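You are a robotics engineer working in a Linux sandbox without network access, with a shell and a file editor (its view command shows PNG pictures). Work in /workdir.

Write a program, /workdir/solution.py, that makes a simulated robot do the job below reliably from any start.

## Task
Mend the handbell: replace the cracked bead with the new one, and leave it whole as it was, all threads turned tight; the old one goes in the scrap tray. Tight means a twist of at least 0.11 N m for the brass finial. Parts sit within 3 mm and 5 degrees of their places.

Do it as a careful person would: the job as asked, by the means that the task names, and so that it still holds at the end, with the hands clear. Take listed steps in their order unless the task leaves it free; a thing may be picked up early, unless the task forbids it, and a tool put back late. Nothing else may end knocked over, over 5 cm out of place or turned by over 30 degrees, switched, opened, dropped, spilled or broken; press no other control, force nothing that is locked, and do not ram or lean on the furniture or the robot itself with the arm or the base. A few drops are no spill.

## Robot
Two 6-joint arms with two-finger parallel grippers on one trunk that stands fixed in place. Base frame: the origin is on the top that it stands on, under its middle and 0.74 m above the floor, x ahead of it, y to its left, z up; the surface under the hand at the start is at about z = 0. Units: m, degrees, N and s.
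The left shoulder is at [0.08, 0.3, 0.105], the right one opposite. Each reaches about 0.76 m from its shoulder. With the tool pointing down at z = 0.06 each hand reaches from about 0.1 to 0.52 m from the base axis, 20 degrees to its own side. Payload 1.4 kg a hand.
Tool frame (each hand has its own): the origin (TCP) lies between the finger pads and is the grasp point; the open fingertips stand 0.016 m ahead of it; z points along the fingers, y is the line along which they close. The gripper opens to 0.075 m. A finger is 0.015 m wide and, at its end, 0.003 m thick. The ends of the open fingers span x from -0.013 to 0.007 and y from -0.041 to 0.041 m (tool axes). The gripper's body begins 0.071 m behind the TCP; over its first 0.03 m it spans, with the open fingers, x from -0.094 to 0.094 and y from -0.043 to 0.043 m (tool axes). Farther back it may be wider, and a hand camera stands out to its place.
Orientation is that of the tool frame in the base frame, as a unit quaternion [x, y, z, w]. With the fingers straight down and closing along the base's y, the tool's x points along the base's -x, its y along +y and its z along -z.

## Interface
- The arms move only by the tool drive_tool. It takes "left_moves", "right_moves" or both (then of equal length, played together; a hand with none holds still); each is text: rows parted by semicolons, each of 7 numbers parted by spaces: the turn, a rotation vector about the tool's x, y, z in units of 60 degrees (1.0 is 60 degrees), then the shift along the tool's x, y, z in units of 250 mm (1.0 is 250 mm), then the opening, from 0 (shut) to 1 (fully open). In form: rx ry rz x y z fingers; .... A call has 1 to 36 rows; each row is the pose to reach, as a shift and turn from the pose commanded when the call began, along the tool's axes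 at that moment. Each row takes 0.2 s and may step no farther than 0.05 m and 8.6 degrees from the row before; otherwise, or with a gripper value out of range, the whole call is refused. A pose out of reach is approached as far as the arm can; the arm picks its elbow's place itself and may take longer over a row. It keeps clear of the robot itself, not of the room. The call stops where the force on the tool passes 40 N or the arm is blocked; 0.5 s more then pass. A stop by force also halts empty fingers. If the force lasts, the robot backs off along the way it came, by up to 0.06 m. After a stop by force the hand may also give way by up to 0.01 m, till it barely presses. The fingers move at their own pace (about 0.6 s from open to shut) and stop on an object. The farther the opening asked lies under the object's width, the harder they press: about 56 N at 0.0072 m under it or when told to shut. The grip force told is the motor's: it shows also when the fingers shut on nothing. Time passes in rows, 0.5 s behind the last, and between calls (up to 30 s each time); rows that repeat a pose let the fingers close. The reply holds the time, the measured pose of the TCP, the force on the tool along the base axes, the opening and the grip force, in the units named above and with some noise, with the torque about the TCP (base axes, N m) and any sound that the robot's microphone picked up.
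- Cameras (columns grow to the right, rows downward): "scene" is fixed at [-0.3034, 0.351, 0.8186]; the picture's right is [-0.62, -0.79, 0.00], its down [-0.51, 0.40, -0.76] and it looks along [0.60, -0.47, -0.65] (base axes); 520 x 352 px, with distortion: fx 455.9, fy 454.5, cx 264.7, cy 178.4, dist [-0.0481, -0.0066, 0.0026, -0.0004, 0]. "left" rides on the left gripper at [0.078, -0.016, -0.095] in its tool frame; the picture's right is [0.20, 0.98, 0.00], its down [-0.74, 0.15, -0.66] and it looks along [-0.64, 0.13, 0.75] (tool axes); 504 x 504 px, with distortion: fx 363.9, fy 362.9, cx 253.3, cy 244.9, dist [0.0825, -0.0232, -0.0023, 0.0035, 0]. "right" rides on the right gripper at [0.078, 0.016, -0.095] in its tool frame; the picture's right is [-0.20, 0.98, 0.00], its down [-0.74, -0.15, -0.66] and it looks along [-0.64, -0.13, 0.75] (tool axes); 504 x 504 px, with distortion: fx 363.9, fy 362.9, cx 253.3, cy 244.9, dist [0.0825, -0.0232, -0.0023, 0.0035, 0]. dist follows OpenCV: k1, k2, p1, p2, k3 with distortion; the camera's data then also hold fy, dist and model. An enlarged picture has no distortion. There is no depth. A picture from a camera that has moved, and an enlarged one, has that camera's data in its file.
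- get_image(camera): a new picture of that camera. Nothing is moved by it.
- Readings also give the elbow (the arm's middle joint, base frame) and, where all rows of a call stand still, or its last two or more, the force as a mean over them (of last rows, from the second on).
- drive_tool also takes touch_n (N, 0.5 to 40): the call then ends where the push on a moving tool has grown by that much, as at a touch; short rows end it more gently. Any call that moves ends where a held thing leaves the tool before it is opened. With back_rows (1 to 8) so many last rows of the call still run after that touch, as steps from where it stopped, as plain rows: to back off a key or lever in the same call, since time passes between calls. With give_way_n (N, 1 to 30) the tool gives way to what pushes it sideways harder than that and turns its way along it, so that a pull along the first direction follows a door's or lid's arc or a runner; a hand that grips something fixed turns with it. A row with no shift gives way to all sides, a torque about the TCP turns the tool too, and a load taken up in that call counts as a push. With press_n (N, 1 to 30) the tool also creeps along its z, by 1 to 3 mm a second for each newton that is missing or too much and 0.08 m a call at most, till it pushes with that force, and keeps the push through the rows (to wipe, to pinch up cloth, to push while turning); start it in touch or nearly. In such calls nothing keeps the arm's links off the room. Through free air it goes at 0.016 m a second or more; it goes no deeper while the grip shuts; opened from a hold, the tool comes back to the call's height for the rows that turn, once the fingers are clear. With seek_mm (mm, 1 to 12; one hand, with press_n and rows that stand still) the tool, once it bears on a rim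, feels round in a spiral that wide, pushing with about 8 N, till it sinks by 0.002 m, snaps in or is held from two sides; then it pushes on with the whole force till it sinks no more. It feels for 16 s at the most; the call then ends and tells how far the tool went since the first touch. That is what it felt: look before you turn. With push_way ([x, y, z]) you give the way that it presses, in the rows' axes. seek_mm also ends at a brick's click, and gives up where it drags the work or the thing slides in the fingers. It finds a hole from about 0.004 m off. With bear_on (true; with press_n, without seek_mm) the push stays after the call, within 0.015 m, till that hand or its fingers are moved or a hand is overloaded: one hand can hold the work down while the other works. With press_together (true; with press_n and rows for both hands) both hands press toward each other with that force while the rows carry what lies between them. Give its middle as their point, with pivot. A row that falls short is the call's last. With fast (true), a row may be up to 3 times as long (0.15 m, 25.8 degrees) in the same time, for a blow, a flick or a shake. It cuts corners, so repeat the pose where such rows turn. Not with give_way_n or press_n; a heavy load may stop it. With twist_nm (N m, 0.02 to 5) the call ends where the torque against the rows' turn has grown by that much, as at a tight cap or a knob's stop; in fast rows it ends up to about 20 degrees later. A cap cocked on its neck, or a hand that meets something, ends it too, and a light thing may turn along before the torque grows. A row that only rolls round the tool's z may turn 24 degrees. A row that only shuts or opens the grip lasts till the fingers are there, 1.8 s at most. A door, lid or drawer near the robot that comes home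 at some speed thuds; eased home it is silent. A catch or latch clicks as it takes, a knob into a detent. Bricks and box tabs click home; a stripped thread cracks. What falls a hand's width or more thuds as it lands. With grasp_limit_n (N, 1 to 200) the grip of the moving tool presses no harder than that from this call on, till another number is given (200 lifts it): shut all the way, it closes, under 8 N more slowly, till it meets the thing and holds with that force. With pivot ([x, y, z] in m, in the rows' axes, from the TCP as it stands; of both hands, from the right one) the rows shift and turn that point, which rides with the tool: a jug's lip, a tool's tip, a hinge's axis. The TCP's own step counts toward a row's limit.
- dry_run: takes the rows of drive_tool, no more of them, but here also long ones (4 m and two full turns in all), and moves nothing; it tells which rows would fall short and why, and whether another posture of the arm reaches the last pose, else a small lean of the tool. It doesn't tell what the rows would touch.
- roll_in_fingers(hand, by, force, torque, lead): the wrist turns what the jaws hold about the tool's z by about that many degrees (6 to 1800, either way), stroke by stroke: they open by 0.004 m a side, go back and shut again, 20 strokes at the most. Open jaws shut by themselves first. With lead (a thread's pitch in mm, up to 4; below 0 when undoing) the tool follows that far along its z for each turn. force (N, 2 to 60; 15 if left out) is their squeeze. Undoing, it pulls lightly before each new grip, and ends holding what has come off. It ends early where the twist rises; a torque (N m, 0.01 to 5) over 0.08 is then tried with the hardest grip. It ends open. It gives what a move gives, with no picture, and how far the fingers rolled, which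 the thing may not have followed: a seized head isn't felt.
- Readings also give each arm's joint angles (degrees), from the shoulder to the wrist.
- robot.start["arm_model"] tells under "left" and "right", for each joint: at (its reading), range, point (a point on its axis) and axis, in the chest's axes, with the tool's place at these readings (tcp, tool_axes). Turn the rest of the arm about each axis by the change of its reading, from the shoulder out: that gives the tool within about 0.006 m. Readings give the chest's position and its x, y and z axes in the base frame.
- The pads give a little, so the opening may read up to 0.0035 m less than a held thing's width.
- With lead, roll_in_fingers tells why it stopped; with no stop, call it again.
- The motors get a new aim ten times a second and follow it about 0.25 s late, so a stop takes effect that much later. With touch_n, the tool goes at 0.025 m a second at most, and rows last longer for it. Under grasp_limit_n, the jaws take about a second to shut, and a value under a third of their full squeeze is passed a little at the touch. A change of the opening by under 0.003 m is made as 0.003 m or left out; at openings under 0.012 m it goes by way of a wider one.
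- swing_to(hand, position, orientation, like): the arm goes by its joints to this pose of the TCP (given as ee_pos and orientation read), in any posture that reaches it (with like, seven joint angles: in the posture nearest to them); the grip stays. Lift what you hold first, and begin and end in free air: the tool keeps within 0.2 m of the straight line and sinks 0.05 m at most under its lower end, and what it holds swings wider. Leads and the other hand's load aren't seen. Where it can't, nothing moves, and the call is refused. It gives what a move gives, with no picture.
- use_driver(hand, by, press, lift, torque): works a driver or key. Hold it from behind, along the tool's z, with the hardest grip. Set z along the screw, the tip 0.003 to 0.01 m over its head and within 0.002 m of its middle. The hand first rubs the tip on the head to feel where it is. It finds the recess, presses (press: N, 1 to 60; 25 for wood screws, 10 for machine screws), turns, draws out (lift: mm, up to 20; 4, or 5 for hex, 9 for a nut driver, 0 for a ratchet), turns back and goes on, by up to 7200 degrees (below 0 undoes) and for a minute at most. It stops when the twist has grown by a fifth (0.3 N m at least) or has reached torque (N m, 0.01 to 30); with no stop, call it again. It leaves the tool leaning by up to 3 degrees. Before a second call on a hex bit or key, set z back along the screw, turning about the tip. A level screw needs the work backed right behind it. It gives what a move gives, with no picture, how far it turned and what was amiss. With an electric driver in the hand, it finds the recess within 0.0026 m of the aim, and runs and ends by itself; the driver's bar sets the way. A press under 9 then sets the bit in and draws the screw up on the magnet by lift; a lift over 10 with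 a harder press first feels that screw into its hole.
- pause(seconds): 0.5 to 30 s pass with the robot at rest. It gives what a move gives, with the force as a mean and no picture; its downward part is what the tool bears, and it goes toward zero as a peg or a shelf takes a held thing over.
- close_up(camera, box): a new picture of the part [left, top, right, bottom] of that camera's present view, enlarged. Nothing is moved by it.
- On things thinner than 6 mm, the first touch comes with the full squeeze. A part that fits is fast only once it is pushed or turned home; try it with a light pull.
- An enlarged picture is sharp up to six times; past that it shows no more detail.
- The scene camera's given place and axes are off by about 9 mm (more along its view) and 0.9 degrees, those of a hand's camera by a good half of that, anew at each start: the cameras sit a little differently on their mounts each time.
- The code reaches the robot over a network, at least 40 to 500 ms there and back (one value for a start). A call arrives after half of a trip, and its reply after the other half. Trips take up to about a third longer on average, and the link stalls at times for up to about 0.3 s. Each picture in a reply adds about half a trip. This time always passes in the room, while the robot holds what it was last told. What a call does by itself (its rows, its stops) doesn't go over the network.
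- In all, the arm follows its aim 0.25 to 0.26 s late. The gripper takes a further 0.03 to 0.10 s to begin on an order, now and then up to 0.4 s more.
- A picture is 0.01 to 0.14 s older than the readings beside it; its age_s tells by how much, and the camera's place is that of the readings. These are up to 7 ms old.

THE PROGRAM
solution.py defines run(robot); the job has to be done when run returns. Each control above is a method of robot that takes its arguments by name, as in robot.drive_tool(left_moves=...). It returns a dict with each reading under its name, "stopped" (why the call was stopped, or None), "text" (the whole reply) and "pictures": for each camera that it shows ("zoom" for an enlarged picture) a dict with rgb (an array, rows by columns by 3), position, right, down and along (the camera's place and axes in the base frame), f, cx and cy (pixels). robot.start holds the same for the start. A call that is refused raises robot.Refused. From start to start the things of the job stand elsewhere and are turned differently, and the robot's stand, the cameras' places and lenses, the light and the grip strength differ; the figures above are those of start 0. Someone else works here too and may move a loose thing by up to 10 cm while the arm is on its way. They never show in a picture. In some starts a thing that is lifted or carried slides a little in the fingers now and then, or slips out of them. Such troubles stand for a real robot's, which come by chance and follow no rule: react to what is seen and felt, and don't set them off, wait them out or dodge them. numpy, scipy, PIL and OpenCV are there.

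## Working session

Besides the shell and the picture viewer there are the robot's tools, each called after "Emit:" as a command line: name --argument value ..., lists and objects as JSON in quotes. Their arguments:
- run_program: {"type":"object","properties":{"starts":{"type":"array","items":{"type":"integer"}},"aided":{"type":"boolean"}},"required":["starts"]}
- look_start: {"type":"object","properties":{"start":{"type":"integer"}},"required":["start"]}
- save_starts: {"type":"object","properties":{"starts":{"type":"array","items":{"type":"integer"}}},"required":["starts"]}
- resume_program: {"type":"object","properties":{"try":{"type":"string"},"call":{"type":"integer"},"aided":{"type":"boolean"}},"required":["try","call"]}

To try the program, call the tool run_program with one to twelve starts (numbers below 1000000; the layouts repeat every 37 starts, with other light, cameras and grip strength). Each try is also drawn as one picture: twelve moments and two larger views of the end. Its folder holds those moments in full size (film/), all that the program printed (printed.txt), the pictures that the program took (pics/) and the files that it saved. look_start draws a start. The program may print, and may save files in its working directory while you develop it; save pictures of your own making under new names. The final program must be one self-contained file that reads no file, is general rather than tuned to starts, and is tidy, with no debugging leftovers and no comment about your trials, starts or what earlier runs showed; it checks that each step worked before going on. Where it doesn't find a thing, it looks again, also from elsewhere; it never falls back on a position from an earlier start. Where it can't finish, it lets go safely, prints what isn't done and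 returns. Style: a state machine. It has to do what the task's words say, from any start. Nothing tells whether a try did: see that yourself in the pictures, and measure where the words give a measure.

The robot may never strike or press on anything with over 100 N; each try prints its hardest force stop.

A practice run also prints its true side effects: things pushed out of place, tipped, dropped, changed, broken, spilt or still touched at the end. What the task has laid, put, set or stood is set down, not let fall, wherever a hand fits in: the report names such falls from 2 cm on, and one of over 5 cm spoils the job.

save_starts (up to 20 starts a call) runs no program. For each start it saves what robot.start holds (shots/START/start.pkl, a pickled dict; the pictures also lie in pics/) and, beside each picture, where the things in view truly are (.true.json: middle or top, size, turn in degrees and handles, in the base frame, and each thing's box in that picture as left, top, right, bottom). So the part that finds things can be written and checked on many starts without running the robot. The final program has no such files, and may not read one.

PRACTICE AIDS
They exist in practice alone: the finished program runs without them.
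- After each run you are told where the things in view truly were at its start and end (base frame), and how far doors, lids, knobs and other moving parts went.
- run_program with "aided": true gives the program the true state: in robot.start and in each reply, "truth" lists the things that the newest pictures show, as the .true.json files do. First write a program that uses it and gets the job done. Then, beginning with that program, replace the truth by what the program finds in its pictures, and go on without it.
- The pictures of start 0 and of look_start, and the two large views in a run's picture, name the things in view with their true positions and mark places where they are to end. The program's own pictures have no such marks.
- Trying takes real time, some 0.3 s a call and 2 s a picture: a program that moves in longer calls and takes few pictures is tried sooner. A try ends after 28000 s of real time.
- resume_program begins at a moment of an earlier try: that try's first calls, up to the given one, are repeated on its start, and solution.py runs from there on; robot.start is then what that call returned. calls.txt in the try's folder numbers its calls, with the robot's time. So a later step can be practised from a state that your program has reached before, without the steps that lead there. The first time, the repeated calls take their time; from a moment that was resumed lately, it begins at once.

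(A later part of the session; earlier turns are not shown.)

Emit:
run_program --starts '[76,105,106,101,102,84]'

```text
start 76: the program ran to its end; ended at 1001 s after 742 calls; force stops 0; side effects: none; picture: runs/050_start76/film.png
truly, at the start (base frame, m): brass bell middle [0.168, -0.027, 0.077], turned 4.0 degrees; new bead middle [0.26, -0.129, 0.012], turned -34.0 degrees; silver fluted bead middle [0.168, -0.027, 0.091], turned 4.0 degrees; green barrel bead middle [0.168, -0.027, 0.108], turned 4.0 degrees; orange faceted bead middle [0.168, -0.027, 0.128], turned 4.0 degrees; silver fluted bead middle [0.168, -0.027, 0.141], turned 4.0 degrees; brass finial middle [0.168, -0.027, 0.158], turned 4.0 degrees; cracked bead middle [0.168, -0.027, 0.074], turned 4.0 degrees; scrap top [0.127, 0.141, 0.004], turned -45.0 degrees; leaflet middle [0.447, 0.126, 0.133], turned -54.0 degrees; scrap tray middle [0.127, 0.141, 0.012], turned -45.0 degrees; pink bead stock jar middle [0.771, -0.092, 0.054], turned -36.0 degrees
truly, at the end (base frame, m): brass bell middle [0.163, -0.037, 0.077], turned -2.0 degrees; new bead middle [0.163, -0.036, 0.074], turned -14.0 degrees; silver fluted bead middle [0.163, -0.036, 0.091], turned -4.0 degrees; green barrel bead middle [0.163, -0.036, 0.108], turned -3.0 degrees; orange faceted bead middle [0.163, -0.037, 0.128], turned -9.0 degrees; silver fluted bead middle [0.163, -0.036, 0.141], turned -1.0 degrees; brass finial middle [0.163, -0.037, 0.158], turned 61.0 degrees; cracked bead middle [0.127, 0.149, 0.016], turned 17.0 degrees; scrap top [0.127, 0.141, 0.004], turned -45.0 degrees; leaflet middle [0.447, 0.126, 0.133], turned -54.0 degrees; scrap tray middle [0.127, 0.141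, 0.012], turned -45.0 degrees
The bell is mended. The finial was turned tight with 0.23 N m.

start 105: the program ran to its end; ended at 851 s after 587 calls; force stops 0; side effects: none; picture: runs/050_start105/film.png
truly, at the start (base frame, m): brass bell middle [0.271, 0.189, 0.077], turned -87.0 degrees; new bead middle [0.243, -0.025, 0.012], turned -81.0 degrees; silver fluted bead middle [0.271, 0.189, 0.091], turned -87.0 degrees; green barrel bead middle [0.271, 0.189, 0.108], turned -87.0 degrees; orange faceted bead middle [0.271, 0.189, 0.128], turned -87.0 degrees; silver fluted bead middle [0.271, 0.189, 0.141], turned -87.0 degrees; brass finial middle [0.271, 0.189, 0.158], turned -87.0 degrees; cracked bead middle [0.271, 0.189, 0.074], turned -87.0 degrees; scrap top [0.135, 0.036, 0.004], turned 154.0 degrees; teal stone middle [0.27, 0.445, 0.009], turned -90.0 degrees; pink bead stock jar middle [0.53, -0.41, 0.054], turned -81.0 degrees; blue stone middle [0.27, 0.505, 0.008], turned -90.0 degrees; leaflet middle [0.476, -0.047, 0.133], turned -96.0 degrees; white stone middle [0.14, 0.505, 0.007], turned -90.0 degrees; scrap tray middle [0.135, 0.036, 0.012], turned 154.0 degrees; leaflet middle [0.494, 0.69, 0.133], turned -90.0 degrees
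truly, at the end (base frame, m): brass bell middle [0.267, 0.192, 0.077], turned -88.0 degrees; new bead middle [0.267, 0.193, 0.074], turned -50.0 degrees; green barrel bead middle [0.266, 0.192, 0.108], turned -85.0 degrees; orange faceted bead middle [0.267, 0.193, 0.128], turned -86.0 degrees; silver fluted bead middle [0.267, 0.193, 0.141], turned -87.0 degrees; brass finial middle [0.267, 0.192, 0.158], turned -26.0 degrees; cracked bead middle [0.141, 0.022, 0.016], turned -134.0 degrees; scrap top [0.135, 0.036, 0.004], turned 154.0 degrees; teal stone middle [0.27, 0.445, 0.009], turned -90.0 degrees; pink bead stock jar middle [0.53, -0.41, 0.054], turned -81.0 degrees; white stone middle [0.205, 0.445, 0.007], turned -90.0 degrees; blue stone middle [0.27, 0.505, 0.008], turned -90.0 degrees; leaflet middle [0.476, -0.047, 0.133], turned -96.0 degrees; red stone middle [0.205, 0.505, 0.009], turned -90.0 degrees; scrap tray middle [0.135, 0.036, 0.012], turned 154.0 degrees
The bell is mended. The finial was turned tight with 0.27 N m.

start 106: the program ran to its end; ended at 855 s after 644 calls; force stops 0; side effects: none; picture: runs/050_start106/film.png
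truly, at the start (base frame, m): brass bell middle [0.277, 0.064, 0.077], turned -82.0 degrees; new bead middle [0.268, -0.087, 0.012], turned -77.0 degrees; silver fluted bead middle [0.277, 0.064, 0.091], turned -82.0 degrees; green barrel bead middle [0.277, 0.064, 0.108], turned -82.0 degrees; orange faceted bead middle [0.277, 0.064, 0.128], turned -82.0 degrees; silver fluted bead middle [0.277, 0.064, 0.141], turned -82.0 degrees; brass finial middle [0.277, 0.064, 0.158], turned -82.0 degrees; cracked bead middle [0.277, 0.064, 0.074], turned -82.0 degrees; scrap top [0.24, 0.21, 0.004], turned -90.0 degrees; pink bead stock jar middle [0.53, -0.41, 0.054], turned -81.0 degrees; scrap tray middle [0.24, 0.21, 0.012], turned -90.0 degrees; teal stone middle [0.27, 0.445, 0.009], turned -90.0 degrees; leaflet middle [0.459, 0.009, 0.133], turned -89.0 degrees; white stone middle [0.14, 0.505, 0.007], turned -90.0 degrees; leaflet middle [0.494, 0.69, 0.133], turned -90.0 degrees
truly, at the end (base frame, m): brass bell middle [0.271, 0.08, 0.077], turned -84.0 degrees; new bead middle [0.271, 0.08, 0.074], turned -66.0 degrees; silver fluted bead middle [0.271, 0.08, 0.091], turned -87.0 degrees; green barrel bead middle [0.272, 0.08, 0.108], turned -104.0 degrees; orange faceted bead middle [0.271, 0.08, 0.128], turned -89.0 degrees; silver fluted bead middle [0.271, 0.08, 0.141], turned -89.0 degrees; brass finial middle [0.271, 0.08, 0.158], turned -25.0 degrees; cracked bead middle [0.244, 0.207, 0.016], turned -87.0 degrees; scrap top [0.24, 0.21, 0.004], turned -90.0 degrees; pink bead stock jar middle [0.53, -0.41, 0.054], turned -81.0 degrees; scrap tray middle [0.24, 0.21, 0.012], turned -90.0 degrees; teal stone middle [0.27, 0.445, 0.009], turned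 -90.0 degrees; white stone middle [0.205, 0.445, 0.007], turned -90.0 degrees; blue stone middle [0.27, 0.505, 0.008], turned -90.0 degrees; leaflet middle [0.459, 0.009, 0.133], turned -89.0 degrees; red stone middle [0.205, 0.505, 0.009], turned -90.0 degrees
Recovering: the green bead is not where it was.
Recovering: the upper silver bead does not go on the rod.
The bell is mended. The finial was turned tight with 0.24 N m.

start 101: the program ran to its end; ended at 878 s after 630 calls; force stops 0; side effects: none; picture: runs/050_start101/film.png
truly, at the start (base frame, m): brass bell middle [0.103, -0.133, 0.077], turned -97.0 degrees; new bead middle [0.131, -0.212, 0.012], turned -127.0 degrees; green barrel bead middle [0.103, -0.133, 0.108], turned -97.0 degrees; orange faceted bead middle [0.103, -0.133, 0.128], turned -97.0 degrees; brass finial middle [0.103, -0.133, 0.158], turned -97.0 degrees; cracked bead middle [0.103, -0.133, 0.074], turned -97.0 degrees; scrap top [0.29, 0.06, 0.004], turned -90.0 degrees; teal stone middle [0.32, 0.295, 0.009], turned -90.0 degrees; blue stone middle [0.32, 0.355, 0.008], turned -90.0 degrees; leaflet middle [0.453, -0.193, 0.133], turned -89.0 degrees; white stone middle [0.255, 0.295, 0.007], turned -90.0 degrees; red stone middle [0.255, 0.355, 0.009], turned -90.0 degrees; red stone middle [0.19, 0.295, 0.009], turned -90.0 degrees; white stone middle [0.19, 0.355, 0.007], turned -90.0 degrees; leaflet middle [0.544, 0.54, 0.133], turned -90.0 degrees; scrap tray middle [0.29, 0.06, 0.012], turned -90.0 degrees
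truly, at the end (base frame, m): brass bell middle [0.102, -0.138, 0.077], turned -101.0 degrees; new bead middle [0.103, -0.138, 0.074], turned -75.0 degrees; green barrel bead middle [0.103, -0.138, 0.108], turned 169.0 degrees; orange faceted bead middle [0.103, -0.138, 0.128], turned -100.0 degrees; silver fluted bead middle [0.103, -0.138, 0.141], turned -101.0 degrees; brass finial middle [0.102, -0.138, 0.158], turned -73.0 degrees; cracked bead middle [0.292, 0.062, 0.016], turned -92.0 degrees; scrap top [0.29, 0.06, 0.004], turned -90.0 degrees; teal stone middle [0.32, 0.295, 0.009], turned -90.0 degrees; blue stone middle [0.32, 0.355, 0.008], turned -90.0 degrees; white stone middle [0.255, 0.295, 0.007], turned -90.0 degrees; red stone middle [0.255, 0.355, 0.009], turned -90.0 degrees; leaflet middle [0.453, -0.193, 0.133], turned -89.0 degrees; red stone middle [0.19, 0.295, 0.009], turned -90.0 degrees; white stone middle [0.19, 0.355, 0.007], turned -90.0 degrees; leaflet middle [0.544, 0.54, 0.133], turned -90.0 degrees
Recovering: the green bead is not where it was.
The bell is mended. The finial was turned tight with 0.20 N m.

start 102: the program ran to its end; ended at 980 s after 678 calls; force stops 0; side effects: none; picture: runs/050_start102/film.png
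truly, at the start (base frame, m): brass bell middle [0.192, -0.023, 0.077], turned -64.0 degrees; new bead middle [0.304, -0.221, 0.012], turned -92.0 degrees; silver fluted bead middle [0.192, -0.023, 0.091], turned -64.0 degrees; green barrel bead middle [0.192, -0.023, 0.108], turned -64.0 degrees; orange faceted bead middle [0.192, -0.023, 0.128], turned -64.0 degrees; silver fluted bead middle [0.192, -0.023, 0.141], turned -64.0 degrees; brass finial middle [0.192, -0.023, 0.158], turned -64.0 degrees; cracked bead middle [0.192, -0.023, 0.074], turned -64.0 degrees; scrap top [0.39, 0.11, 0.004], turned -90.0 degrees; teal stone middle [0.42, 0.345, 0.009], turned -90.0 degrees; white stone middle [0.355, 0.345, 0.007], turned -90.0 degrees; blue stone middle [0.42, 0.405, 0.008], turned -90.0 degrees; red stone middle [0.355, 0.405, 0.009], turned -90.0 degrees; red stone middle [0.29, 0.345, 0.009], turned -90.0 degrees; scrap tray middle [0.39, 0.11, 0.012], turned -90.0 degrees; leaflet middle [0.602, -0.121, 0.133], turned -76.0 degrees
truly, at the end (base frame, m): brass bell middle [0.19, -0.03, 0.077], turned -67.0 degrees; new bead middle [0.19, -0.03, 0.074], turned -49.0 degrees; silver fluted bead middle [0.19, -0.03, 0.091], turned -63.0 degrees; green barrel bead middle [0.19, -0.03, 0.108], turned -67.0 degrees; orange faceted bead middle [0.19, -0.03, 0.128], turned -68.0 degrees; silver fluted bead middle [0.19, -0.03, 0.141], turned -69.0 degrees; brass finial middle [0.19, -0.03, 0.158], turned -43.0 degrees; cracked bead middle [0.383, 0.087, 0.018], turned -17.0 degrees; scrap top [0.39, 0.11, 0.004], turned -90.0 degrees; teal stone middle [0.42, 0.345, 0.009], turned -90.0 degrees; white stone middle [0.355, 0.345, 0.007], turned -90.0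 degrees; blue stone middle [0.42, 0.405, 0.008], turned -90.0 degrees; red stone middle [0.355, 0.405, 0.009], turned -90.0 degrees; red stone middle [0.29, 0.345, 0.009], turned -90.0 degrees; scrap tray middle [0.39, 0.11, 0.012], turned -90.0 degrees; leaflet middle [0.602, -0.121, 0.133], turned -76.0 degrees
The bell is mended. The finial was turned tight with 0.22 N m.

start 84: the program ran to its end; ended at 829 s after 599 calls; force stops 0; side effects: none; picture: runs/050_start84/film.png
truly, at the start (base frame, m): brass bell middle [0.291, -0.102, 0.077], turned -83.0 degrees; new bead middle [0.288, -0.153, 0.012], turned -68.0 degrees; silver fluted bead middle [0.291, -0.102, 0.091], turned -83.0 degrees; green barrel bead middle [0.291, -0.102, 0.108], turned -83.0 degrees; orange faceted bead middle [0.291, -0.102, 0.128], turned -83.0 degrees; silver fluted bead middle [0.291, -0.102, 0.141], turned -83.0 degrees; brass finial middle [0.291, -0.102, 0.158], turned -83.0 degrees; cracked bead middle [0.291, -0.102, 0.074], turned -83.0 degrees; scrap top [0.37, 0.052, 0.004], turned 131.0 degrees; teal stone middle [0.42, 0.445, 0.009], turned -90.0 degrees; white stone middle [0.355, 0.445, 0.007], turned -90.0 degrees; red stone middle [0.29, 0.445, 0.009], turned -90.0 degrees; blue stone middle [0.42, 0.505, 0.008], turned -90.0 degrees; red stone middle [0.355, 0.505, 0.009], turned -90.0 degrees; white stone middle [0.29, 0.505, 0.007], turned -90.0 degrees; scrap tray middle [0.37, 0.052, 0.012], turned 131.0 degrees
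truly, at the end (base frame, m): brass bell middle [0.282, -0.106, 0.077], turned -88.0 degrees; new bead middle [0.281, -0.106, 0.074], turned -123.0 degrees; silver fluted bead middle [0.281, -0.106, 0.091], turned -88.0 degrees; green barrel bead middle [0.281, -0.106, 0.108], turned -87.0 degrees; orange faceted bead middle [0.281, -0.106, 0.128], turned -89.0 degrees; silver fluted bead middle [0.281, -0.105, 0.141], turned -90.0 degrees; brass finial middle [0.282, -0.106, 0.158], turned -33.0 degrees; cracked bead middle [0.373, 0.051, 0.016], turned -75.0 degrees; scrap top [0.37, 0.052, 0.004], turned 131.0 degrees; teal stone middle [0.42, 0.445, 0.009], turned -90.0 degrees; white stone middle [0.355, 0.445, 0.007], turned -90.0 degrees; red stone middle [0.29, 0.445, 0.009], turned -90.0 degrees; blue stone middle [0.42, 0.505, 0.008], turned -90.0 degrees; red stone middle [0.355, 0.505, 0.009], turned -90.0 degrees; white stone middle [0.29, 0.505, 0.007], turned -90.0 degrees; scrap tray middle [0.37, 0.052, 0.012], turned 131.0 degrees
The bell is mended. The finial was turned tight with 0.19 N m.
```

View /workdir/runs/050_start105/film.png

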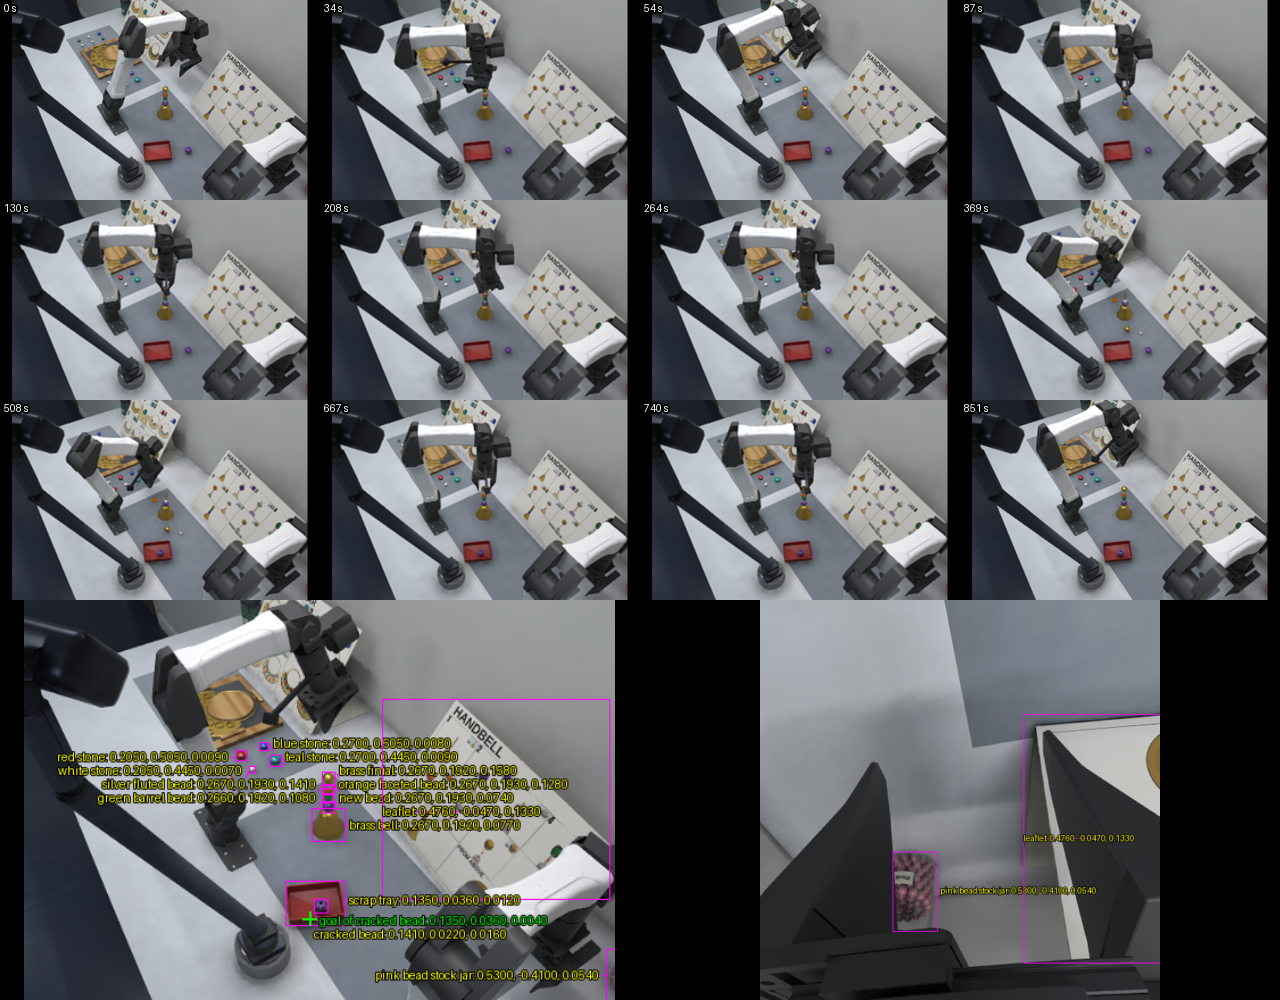

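```bash
cd /workdir; ls runs/050_start105 runs/050_start105/film; ls runs/050_start105/pics | tail -8; df -h . | tail -1
```

```text
runs/050_start105:
calls.txt
film
film.png
pics
printed.txt
solution.py

runs/050_start105/film:
00_0s.png
01_34s.png
02_54s.png
03_87s.png
04_130s.png
05_208s.png
06_264s.png
07_369s.png
08_508s.png
09_667s.png
10_740s.png
11_851s.png
614_zoom.json
614_zoom.png
629_zoom.json
629_zoom.png
630_zoom.json
630_zoom.png
634_left.json
634_left.png
/dev/vda        252G   25G   57G  31% /
```

Emit:
run_program --starts '[74,75,79,81,83,88,98,104]'

```text
start 74: the program ran to its end; ended at 889 s after 572 calls; force stops 0; side effects: none; picture: runs/051_start74/film.png
truly, at the start (base frame, m): brass bell middle [0.236, -0.077, 0.077], turned -141.0 degrees; new bead middle [0.241, -0.168, 0.012], turned -82.0 degrees; silver fluted bead middle [0.236, -0.077, 0.091], turned -141.0 degrees; green barrel bead middle [0.236, -0.077, 0.108], turned -141.0 degrees; orange faceted bead middle [0.236, -0.077, 0.128], turned -141.0 degrees; silver fluted bead middle [0.236, -0.077, 0.141], turned -141.0 degrees; brass finial middle [0.236, -0.077, 0.158], turned -141.0 degrees; cracked bead middle [0.236, -0.077, 0.074], turned -141.0 degrees; scrap top [0.39, 0.11, 0.004], turned -90.0 degrees; teal stone middle [0.42, 0.345, 0.009], turned -90.0 degrees; leaflet middle [0.511, -0.223, 0.133], turned -81.0 degrees; white stone middle [0.355, 0.345, 0.007], turned -90.0 degrees; blue stone middle [0.42, 0.405, 0.008], turned -90.0 degrees; red stone middle [0.355, 0.405, 0.009], turned -90.0 degrees; scrap tray middle [0.39, 0.11, 0.012], turned -90.0 degrees; leaflet middle [0.644, 0.59, 0.133], turned -90.0 degrees
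truly, at the end (base frame, m): brass bell middle [0.232, -0.084, 0.077], turned -144.0 degrees; new bead middle [0.232, -0.084, 0.074], turned -68.0 degrees; silver fluted bead middle [0.232, -0.084, 0.091], turned -143.0 degrees; green barrel bead middle [0.232, -0.083, 0.108], turned -143.0 degrees; orange faceted bead middle [0.232, -0.084, 0.128], turned -145.0 degrees; silver fluted bead middle [0.232, -0.084, 0.141], turned -148.0 degrees; brass finial middle [0.232, -0.084, 0.158], turned -75.0 degrees; cracked bead middle [0.412, 0.124, 0.018], turned 27.0 degrees; scrap top [0.39, 0.11, 0.004], turned -90.0 degrees; teal stone middle [0.42, 0.345, 0.009], turned -90.0 degrees; white stone middle [0.355, 0.345, 0.007], turned -90.0 degrees; blue stone middle [0.42, 0.405, 0.008], turned -90.0 degrees; red stone middle [0.355, 0.405, 0.009], turned -90.0 degrees; scrap tray middle [0.39, 0.11, 0.012], turned -90.0 degrees; leaflet middle [0.511, -0.223, 0.133], turned -81.0 degrees; leaflet middle [0.644, 0.59, 0.133], turned -90.0 degrees
The bell is mended. The finial was turned tight with 0.20 N m.

start 75: the program ran to its end; ended at 863 s after 586 calls; force stops 0; side effects: none; picture: runs/051_start75/film.png
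truly, at the start (base frame, m): brass bell middle [0.26, -0.14, 0.077], turned -117.0 degrees; new bead middle [0.211, -0.167, 0.012], turned -90.0 degrees; silver fluted bead middle [0.26, -0.14, 0.091], turned -117.0 degrees; green barrel bead middle [0.26, -0.14, 0.108], turned -117.0 degrees; orange faceted bead middle [0.26, -0.14, 0.128], turned -117.0 degrees; silver fluted bead middle [0.26, -0.14, 0.141], turned -117.0 degrees; brass finial middle [0.26, -0.14, 0.158], turned -117.0 degrees; cracked bead middle [0.26, -0.14, 0.074], turned -117.0 degrees; scrap top [0.36, 0.048, 0.004], turned 126.0 degrees; teal stone middle [0.37, 0.445, 0.009], turned -90.0 degrees; white stone middle [0.305, 0.445, 0.007], turned -90.0 degrees; blue stone middle [0.37, 0.505, 0.008], turned -90.0 degrees; red stone middle [0.24, 0.445, 0.009], turned -90.0 degrees; red stone middle [0.305, 0.505, 0.009], turned -90.0 degrees; pink bead stock jar middle [0.63, -0.41, 0.054], turned -81.0 degrees; scrap tray middle [0.36, 0.048, 0.012], turned 126.0 degrees
truly, at the end (base frame, m): brass bell middle [0.259, -0.14, 0.077], turned -122.0 degrees; new bead middle [0.26, -0.14, 0.074], turned -83.0 degrees; silver fluted bead middle [0.259, -0.14, 0.091], turned -110.0 degrees; green barrel bead middle [0.259, -0.141, 0.108], turned -124.0 degrees; orange faceted bead middle [0.259, -0.141, 0.128], turned -124.0 degrees; silver fluted bead middle [0.259, -0.14, 0.141], turned -122.0 degrees; brass finial middle [0.259, -0.14, 0.158], turned -76.0 degrees; cracked bead middle [0.361, 0.05, 0.016], turned -107.0 degrees; scrap top [0.36, 0.048, 0.004], turned 126.0 degrees; teal stone middle [0.37, 0.445, 0.009], turned -90.0 degrees; white stone middle [0.305, 0.445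, 0.007], turned -90.0 degrees; blue stone middle [0.37, 0.505, 0.008], turned -90.0 degrees; red stone middle [0.24, 0.445, 0.009], turned -90.0 degrees; red stone middle [0.305, 0.505, 0.009], turned -90.0 degrees; scrap tray middle [0.36, 0.048, 0.012], turned 126.0 degrees; white stone middle [0.24, 0.505, 0.007], turned -90.0 degrees
Recovering: the right arm was stopped (stopped in row 5 (right hand): the held thing left the tool; the commanded pose is now the measured one).
The bell is mended. The finial was turned tight with 0.27 N m.

start 79: the program ran to its end; ended at 878 s after 585 calls; force stops 0; side effects: none; picture: runs/051_start79/film.png
truly, at the start (base frame, m): brass bell middle [0.193, -0.095, 0.077], turned -168.0 degrees; new bead middle [0.121, -0.145, 0.012], turned -129.0 degrees; silver fluted bead middle [0.193, -0.095, 0.091], turned -168.0 degrees; green barrel bead middle [0.193, -0.095, 0.108], turned -168.0 degrees; orange faceted bead middle [0.193, -0.095, 0.128], turned -168.0 degrees; silver fluted bead middle [0.193, -0.095, 0.141], turned -168.0 degrees; brass finial middle [0.193, -0.095, 0.158], turned -168.0 degrees; cracked bead middle [0.193, -0.095, 0.074], turned -168.0 degrees; scrap top [0.29, 0.06, 0.004], turned -90.0 degrees; teal stone middle [0.32, 0.295, 0.009], turned -90.0 degrees; blue stone middle [0.32, 0.355, 0.008], turned -90.0 degrees; leaflet middle [0.516, -0.185, 0.133], turned -94.0 degrees; white stone middle [0.255, 0.295, 0.007], turned -90.0 degrees; leaflet middle [0.544, 0.54, 0.133], turned -90.0 degrees; scrap tray middle [0.29, 0.06, 0.012], turned -90.0 degrees; pink bead stock jar middle [0.58, -0.56, 0.054], turned -81.0 degrees
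truly, at the end (base frame, m): brass bell middle [0.194, -0.098, 0.077], turned -171.0 degrees; new bead middle [0.194, -0.098, 0.074], turned -113.0 degrees; silver fluted bead middle [0.194, -0.098, 0.091], turned -171.0 degrees; green barrel bead middle [0.194, -0.098, 0.108], turned -172.0 degrees; orange faceted bead middle [0.194, -0.098, 0.128], turned -173.0 degrees; silver fluted bead middle [0.194, -0.098, 0.141], turned -173.0 degrees; brass finial middle [0.194, -0.098, 0.158], turned -126.0 degrees; cracked bead middle [0.303, 0.069, 0.017], turned 105.0 degrees; scrap top [0.29, 0.06, 0.004], turned -90.0 degrees; teal stone middle [0.32, 0.295, 0.009], turned -90.0 degrees; blue stone middle [0.32, 0.355, 0.008], turned -90.0 degrees; white stone middle [0.255, 0.295, 0.007], turned -90.0 degrees; leaflet middle [0.516, -0.185, 0.133], turned -94.0 degrees; leaflet middle [0.544, 0.54, 0.133], turned -90.0 degrees; scrap tray middle [0.29, 0.06, 0.012], turned -90.0 degrees; pink bead stock jar middle [0.58, -0.56, 0.054], turned -81.0 degrees
The bell is mended. The finial was turned tight with 0.25 N m.

start 81: the program ran to its end; ended at 771 s after 655 calls; force stops 0; side effects: none; picture: runs/051_start81/film.png
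truly, at the start (base frame, m): brass bell middle [0.131, -0.046, 0.077], turned -145.0 degrees; new bead middle [0.097, -0.176, 0.012], turned -117.0 degrees; silver fluted bead middle [0.131, -0.046, 0.091], turned -145.0 degrees; green barrel bead middle [0.131, -0.046, 0.108], turned -145.0 degrees; orange faceted bead middle [0.131, -0.046, 0.128], turned -145.0 degrees; silver fluted bead middle [0.131, -0.046, 0.141], turned -145.0 degrees; brass finial middle [0.131, -0.046, 0.158], turned -145.0 degrees; cracked bead middle [0.131, -0.046, 0.074], turned -145.0 degrees; scrap top [0.304, -0.12, 0.004], turned -176.0 degrees; leaflet middle [0.491, -0.126, 0.133], turned -90.0 degrees; scrap tray middle [0.304, -0.12, 0.012], turned -176.0 degrees; leaflet middle [0.494, 0.54, 0.133], turned -90.0 degrees; pink bead stock jar middle [0.53, -0.56, 0.054], turned -81.0 degrees
truly, at the end (base frame, m): brass bell middle [0.131, -0.049, 0.077], turned -146.0 degrees; new bead middle [0.131, -0.049, 0.074], turned -88.0 degrees; silver fluted bead middle [0.131, -0.049, 0.091], turned -147.0 degrees; green barrel bead middle [0.131, -0.049, 0.108], turned -143.0 degrees; orange faceted bead middle [0.131, -0.049, 0.128], turned -147.0 degrees; silver fluted bead middle [0.131, -0.049, 0.141], turned -149.0 degrees; brass finial middle [0.131, -0.049, 0.158], turned -90.0 degrees; cracked bead middle [0.303, -0.118, 0.016], turned 177.0 degrees; scrap top [0.304, -0.12, 0.004], turned -176.0 degrees; teal stone middle [0.27, 0.295, 0.009], turned -90.0 degrees; white stone middle [0.205, 0.295, 0.007], turned -90.0 degrees; leaflet middle [0.494, 0.54, 0.133], turned -90.0 degrees; scrap tray middle [0.304, -0.12, 0.012], turned -176.0 degrees; leaflet middle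 [0.491, -0.126, 0.133], turned -90.0 degrees; pink bead stock jar middle [0.53, -0.56, 0.054], turned -81.0 degrees
The bell is mended. The finial was turned tight with 0.26 N m.

start 83: the program ran to its end; ended at 872 s after 615 calls; force stops 0; side effects: none; picture: runs/051_start83/film.png
truly, at the start (base frame, m): brass bell middle [0.176, -0.064, 0.077], turned -72.0 degrees; new bead middle [0.256, -0.214, 0.012], turned -74.0 degrees; silver fluted bead middle [0.176, -0.064, 0.091], turned -72.0 degrees; green barrel bead middle [0.176, -0.064, 0.108], turned -72.0 degrees; orange faceted bead middle [0.176, -0.064, 0.128], turned -72.0 degrees; silver fluted bead middle [0.176, -0.064, 0.141], turned -72.0 degrees; brass finial middle [0.176, -0.064, 0.158], turned -72.0 degrees; cracked bead middle [0.176, -0.064, 0.074], turned -72.0 degrees; scrap top [0.39, 0.01, 0.004], turned -90.0 degrees; blue stone middle [0.42, 0.305, 0.008], turned -90.0 degrees; red stone middle [0.355, 0.305, 0.009], turned -90.0 degrees; teal stone middle [0.42, 0.245, 0.009], turned -90.0 degrees; white stone middle [0.355, 0.245, 0.007], turned -90.0 degrees; white stone middle [0.29, 0.305, 0.007], turned -90.0 degrees; red stone middle [0.29, 0.245, 0.009], turned -90.0 degrees; leaflet middle [0.598, -0.253, 0.133], turned -106.0 degrees
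truly, at the end (base frame, m): brass bell middle [0.179, -0.065, 0.077], turned -73.0 degrees; new bead middle [0.179, -0.065, 0.074], turned -37.0 degrees; silver fluted bead middle [0.179, -0.065, 0.091], turned -75.0 degrees; green barrel bead middle [0.179, -0.064, 0.108], turned -74.0 degrees; orange faceted bead middle [0.179, -0.064, 0.128], turned -92.0 degrees; silver fluted bead middle [0.18, -0.064, 0.141], turned -70.0 degrees; brass finial middle [0.179, -0.065, 0.158], turned -7.0 degrees; cracked bead middle [0.41, 0.048, 0.016], turned 43.0 degrees; scrap top [0.39, 0.01, 0.004], turned -90.0 degrees; blue stone middle [0.42, 0.305, 0.008], turned -90.0 degrees; red stone middle [0.355, 0.305, 0.009], turned -90.0 degrees; teal stone middle [0.42, 0.245, 0.009], turned -90.0 degrees; white stone middle [0.355, 0.245, 0.007], turned -90.0 degrees; white stone middle [0.29, 0.305, 0.007], turned -90.0 degrees; red stone middle [0.29, 0.245, 0.009], turned -90.0 degrees; gilt collar middle [0.383, 0.49, 0.019], turned -90.0 degrees
The bell is mended. The finial was turned tight with 0.26 N m.

start 88: the program ran to its end; ended at 879 s after 700 calls; force stops 0; side effects: none; picture: runs/051_start88/film.png
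truly, at the start (base frame, m): brass bell middle [0.284, -0.028, 0.077], turned -44.0 degrees; new bead middle [0.293, -0.217, 0.012], turned -65.0 degrees; green barrel bead middle [0.284, -0.028, 0.108], turned -44.0 degrees; orange faceted bead middle [0.284, -0.028, 0.128], turned -44.0 degrees; brass finial middle [0.284, -0.028, 0.158], turned -44.0 degrees; cracked bead middle [0.284, -0.028, 0.074], turned -44.0 degrees; scrap top [0.141, -0.042, 0.004], turned -35.0 degrees; leaflet middle [0.485, -0.145, 0.133], turned -86.0 degrees; teal stone middle [0.27, 0.345, 0.009], turned -90.0 degrees; blue stone middle [0.27, 0.405, 0.008], turned -90.0 degrees; white stone middle [0.205, 0.345, 0.007], turned -90.0 degrees; red stone middle [0.205, 0.405, 0.009], turned -90.0 degrees; red stone middle [0.14, 0.345, 0.009], turned -90.0 degrees; white stone middle [0.14, 0.405, 0.007], turned -90.0 degrees; leaflet middle [0.494, 0.59, 0.133], turned -90.0 degrees; scrap tray middle [0.141, -0.042, 0.012], turned -35.0 degrees
truly, at the end (base frame, m): brass bell middle [0.274, -0.034, 0.077], turned -47.0 degrees; new bead middle [0.274, -0.034, 0.074], turned -44.0 degrees; green barrel bead middle [0.274, -0.034, 0.108], turned -45.0 degrees; orange faceted bead middle [0.274, -0.034, 0.128], turned -49.0 degrees; silver fluted bead middle [0.274, -0.034, 0.141], turned -51.0 degrees; brass finial middle [0.274, -0.034, 0.158], turned -40.0 degrees; cracked bead middle [0.145, -0.032, 0.016], turned -23.0 degrees; scrap top [0.141, -0.042, 0.004], turned -35.0 degrees; teal stone middle [0.27, 0.345, 0.009], turned -90.0 degrees; blue stone middle [0.27, 0.405, 0.008], turned -90.0 degrees; white stone middle [0.205, 0.345, 0.007], turned -90.0 degrees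; red stone middle [0.205, 0.405, 0.009], turned -90.0 degrees; leaflet middle [0.485, -0.145, 0.133], turned -86.0 degrees; red stone middle [0.14, 0.345, 0.009], turned -90.0 degrees; white stone middle [0.14, 0.405, 0.007], turned -90.0 degrees; leaflet middle [0.494, 0.59, 0.133], turned -90.0 degrees
The bell is mended. The finial was turned tight with 0.27 N m.

start 98: the program ran to its end; ended at 950 s after 572 calls; force stops 0; side effects: none; picture: runs/051_start98/film.png
truly, at the start (base frame, m): brass bell middle [0.143, -0.11, 0.077], turned -113.0 degrees; new bead middle [0.201, -0.191, 0.012], turned -94.0 degrees; green barrel bead middle [0.143, -0.11, 0.108], turned -113.0 degrees; orange faceted bead middle [0.143, -0.11, 0.128], turned -113.0 degrees; brass finial middle [0.143, -0.11, 0.158], turned -113.0 degrees; cracked bead middle [0.143, -0.11, 0.074], turned -113.0 degrees; scrap top [0.34, 0.06, 0.004], turned -90.0 degrees; teal stone middle [0.37, 0.295, 0.009], turned -90.0 degrees; blue stone middle [0.37, 0.355, 0.008], turned -90.0 degrees; white stone middle [0.305, 0.295, 0.007], turned -90.0 degrees; leaflet middle [0.515, -0.201, 0.133], turned -85.0 degrees; red stone middle [0.305, 0.355, 0.009], turned -90.0 degrees; red stone middle [0.24, 0.295, 0.009], turned -90.0 degrees; white stone middle [0.24, 0.355, 0.007], turned -90.0 degrees; scrap tray middle [0.34, 0.06, 0.012], turned -90.0 degrees; gilt collar middle [0.333, 0.54, 0.019], turned -90.0 degrees
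truly, at the end (base frame, m): brass bell middle [0.143, -0.113, 0.077], turned -124.0 degrees; new bead middle [0.143, -0.113, 0.074], turned -61.0 degrees; green barrel bead middle [0.143, -0.113, 0.108], turned -126.0 degrees; orange faceted bead middle [0.143, -0.113, 0.128], turned -128.0 degrees; silver fluted bead middle [0.143, -0.113, 0.141], turned -126.0 degrees; brass finial middle [0.143, -0.113, 0.158], turned -83.0 degrees; cracked bead middle [0.341, 0.059, 0.016], turned -128.0 degrees; scrap top [0.34, 0.06, 0.004], turned -90.0 degrees; teal stone middle [0.37, 0.295, 0.009], turned -90.0 degrees; blue stone middle [0.37, 0.355, 0.008], turned -90.0 degrees; white stone middle [0.305, 0.295, 0.007], turned -90.0 degrees; red stone middle [0.305, 0.355, 0.009], turned -90.0 degrees; red stone middle [0.24, 0.295, 0.009], turned -90.0 degrees; white stone middle [0.24, 0.355, 0.007], turned -90.0 degrees; leaflet middle [0.515, -0.201, 0.133], turned -85.0 degrees; scrap tray middle [0.34, 0.06, 0.012], turned -90.0 degrees
The bell is mended. The finial was turned tight with 0.18 N m.

start 104: the program ran to its end; ended at 804 s after 581 calls; force stops 0; side effects: none; picture: runs/051_start104/film.png
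truly, at the start (base frame, m): brass bell middle [0.117, -0.06, 0.077], turned -41.0 degrees; new bead middle [0.184, -0.243, 0.012], turned -101.0 degrees; silver fluted bead middle [0.117, -0.06, 0.091], turned -41.0 degrees; green barrel bead middle [0.117, -0.06, 0.108], turned -41.0 degrees; orange faceted bead middle [0.117, -0.06, 0.128], turned -41.0 degrees; silver fluted bead middle [0.117, -0.06, 0.141], turned -41.0 degrees; brass finial middle [0.117, -0.06, 0.158], turned -41.0 degrees; cracked bead middle [0.117, -0.06, 0.074], turned -41.0 degrees; scrap top [0.34, 0.01, 0.004], turned -90.0 degrees; leaflet middle [0.511, -0.285, 0.133], turned -99.0 degrees; blue stone middle [0.37, 0.305, 0.008], turned -90.0 degrees; teal stone middle [0.37, 0.245, 0.009], turned -90.0 degrees; red stone middle [0.305, 0.305, 0.009], turned -90.0 degrees; white stone middle [0.305, 0.245, 0.007], turned -90.0 degrees; white stone middle [0.24, 0.305, 0.007], turned -90.0 degrees; gilt collar middle [0.333, 0.49, 0.019], turned -90.0 degrees
truly, at the end (base frame, m): brass bell middle [0.117, -0.063, 0.077], turned -43.0 degrees; new bead middle [0.117, -0.063, 0.074], turned -29.0 degrees; silver fluted bead middle [0.117, -0.063, 0.091], turned -46.0 degrees; green barrel bead middle [0.117, -0.063, 0.108], turned -49.0 degrees; orange faceted bead middle [0.117, -0.063, 0.128], turned -43.0 degrees; silver fluted bead middle [0.117, -0.062, 0.141], turned -18.0 degrees; brass finial middle [0.117, -0.063, 0.158], turned 10.0 degrees; cracked bead middle [0.34, 0.011, 0.016], turned -72.0 degrees; scrap top [0.34, 0.01, 0.004], turned -90.0 degrees; blue stone middle [0.37, 0.305, 0.008], turned -90.0 degrees; teal stone middle [0.37, 0.245, 0.009], turned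 -90.0 degrees; red stone middle [0.305, 0.305, 0.009], turned -90.0 degrees; white stone middle [0.305, 0.245, 0.007], turned -90.0 degrees; white stone middle [0.24, 0.305, 0.007], turned -90.0 degrees; red stone middle [0.24, 0.245, 0.009], turned -90.0 degrees; leaflet middle [0.511, -0.285, 0.133], turned -99.0 degrees
The bell is mended. The finial was turned tight with 0.22 N m.
```

View /workdir/runs/051_start83/film.png

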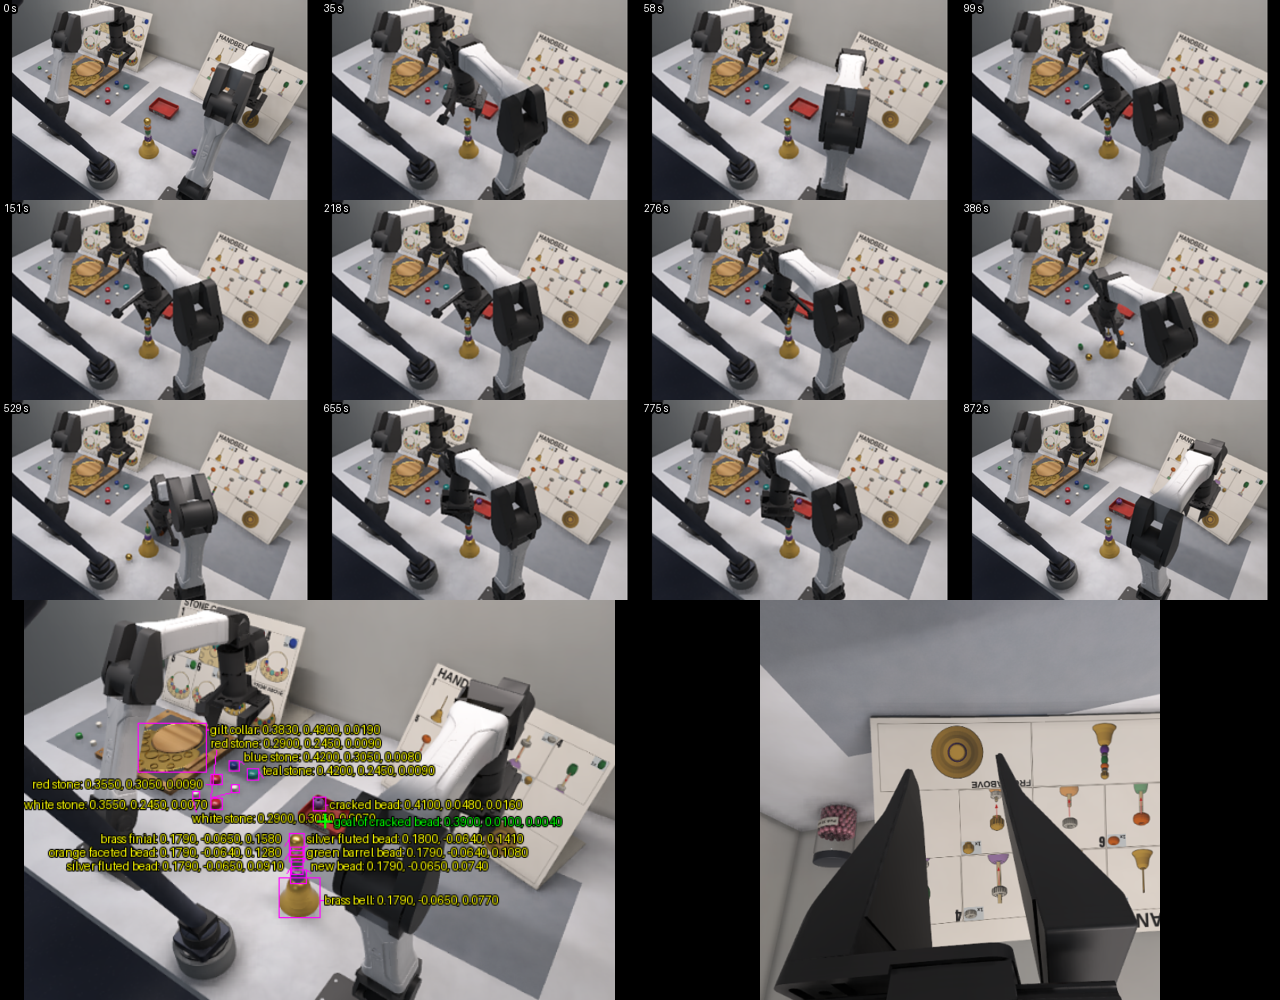

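```bash
cd /workdir; grep -n -i "left the tool\|thud\|stopp" runs/051_start75/calls.txt | cut -c1-260 | head; head -c 600 runs/051_start75/calls.txt; echo; grep -h "twists\|   bell" runs/049_start72/log.txt | tail -8 | cut -c1-220
```

```text
1 2.4 s drive_tool
2 2.6 s dry_run
3 4.5 s drive_tool
4 4.7 s get_image
5 5.1 s dry_run
6 7.6 s drive_tool
7 7.8 s get_image
8 8.1 s close_up
9 8.4 s dry_run
10 8.7 s dry_run
11 10.2 s drive_tool
12 10.3 s close_up
13 10.7 s close_up
14 11.0 s dry_run
15 11.3 s dry_run
16 14.8 s drive_tool
17 14.9 s close_up
18 15.3 s close_up
19 15.6 s dry_run
20 16.1 s dry_run
21 21.7 s drive_tool
22 21.9 s close_up
23 22.3 s close_up
24 22.6 s dry_run
25 23.0 s dry_run
26 25.7 s drive_tool
27 25.9 s close_up
28 26.2 s close_up
29 26.5 s dry_run
30 26.9 s dry_run
31 29.9 s drive_tool
32 30.1 s close_up
33 30
   twists -158 0.07 [0.05] grip 60.4
   bell [ 305.2 -305.7   -0.7] err[-5.8  6.3 -0.7] tilt 0 yaw -31.0 finial z 0.159 yaw 19.0
   twists -158 0.07 [0.07] grip 59.8
   bell [ 305.5 -305.7   -0.7] err[-5.5  5.3 -0.7] tilt 0 yaw -31.0 finial z 0.159 yaw -139.0
   twists -159 0.07 [0.09, 0.07, 0.02, 0.06, 0.04, 0.07, 0.08, 0.06, 0.05, 0.04, 0.07, 0.07, 0.07, 0.08] grip 59.0
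   bell [ 305.1 -305.7   -0.5] err[-5.9  5.3 -0.5] tilt 0 yaw -31.0 finial z 0.158 yaw 64.0
   twists -78 0.07 [0.07, 0.09, 0.08, 0.08, 0.16, 0.17, 0.24, 0.28, 0.31] grip 59.8
   bell [ 305.3 -308.3   -0.1] err[-5.7  2.7 -0.1] tilt 0 yaw -32.0 finial z 0.158 yaw -12.0
```

```bash
cd /workdir && ls runs/051_start83/pics/*right.png | xargs -n1 basename | tr '\n' ' '; echo; ls runs/051_start75/pics/*right.png | xargs -n1 basename | tr '\n' ' '; echo; ls runs/051_start75/pics/*scene.png | xargs -n1 basename | tr '\n' ' '; echo; ls runs/051_start75/pics | wc -l;  ls runs/051_start75/film; cat mont.py
```

```text
000_right.png 007_right.png 059_right.png 066_right.png 351_right.png 356_right.png 364_right.png 664_right.png 
000_right.png 007_right.png 064_right.png 071_right.png 075_right.png 343_right.png 348_right.png 356_right.png 633_right.png 
000_scene.png 004_scene.png 058_scene.png 061_scene.png 068_scene.png 072_scene.png 
326
00_0s.png
01_34s.png
02_58s.png
03_81s.png
04_129s.png
05_200s.png
06_286s.png
07_395s.png
08_545s.png
09_641s.png
10_755s.png
11_863s.png
import sys,cv2,numpy as np
def mont(ims,cols,out=None,labels=None):
    h=max(i.shape[0] for i in ims); w=max(i.shape[1] for i in ims)
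    rows=(len(ims)+cols-1)//cols
    M=np.zeros((rows*h,cols*w,3),np.uint8)
    for k,i in enumerate(ims):
        i=i.copy()
        if labels: cv2.putText(i,str(labels[k]),(4,16),cv2.FONT_HERSHEY_SIMPLEX,0.55,(0,255,255),2)
        M[k//cols*h:k//cols*h+i.shape[0],k%cols*w:k%cols*w+i.shape[1]]=i
    if out: cv2.imwrite(out,M)
    return M
if __name__=='__main__':
    out=sys.argv[1]; cols=int(sys.argv[2]); sc=float(sys.argv[3])
    fs=sys.argv[4:]
    mont([cv2.resize(cv2.imread(f),None,fx=sc,fy=sc,interpolation=cv2.INTER_AREA) for f in fs],cols,out,[f.split('/')[-1][:-4] for f in fs])
```

View /workdir/runs/051_start75/film.png

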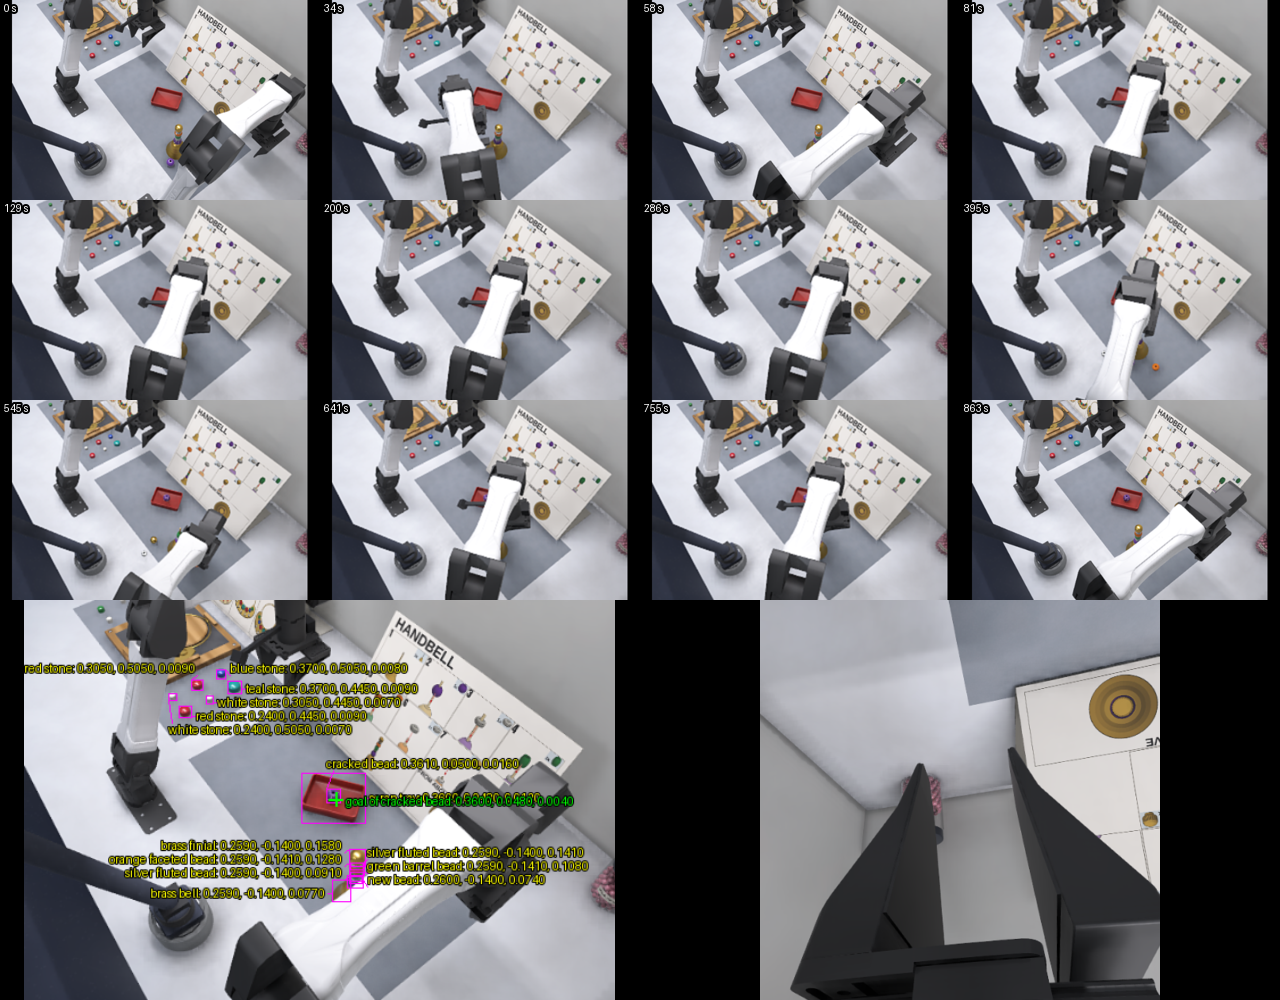

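```bash
cd /workdir && P=runs/051_start83/pics && python mont.py m83.png 4 0.6 $P/351_right.png $P/356_right.png $P/364_right.png $P/664_right.png && P=runs/051_start75/pics && python mont.py m75.png 14 0.2 $(ls $P/*zoom.png | awk -F/ '{n=substr($NF,1,3)+0; if(n>215 && n<540) print}') && ls $P/*zoom.png | wc -l
```

```text
147
```

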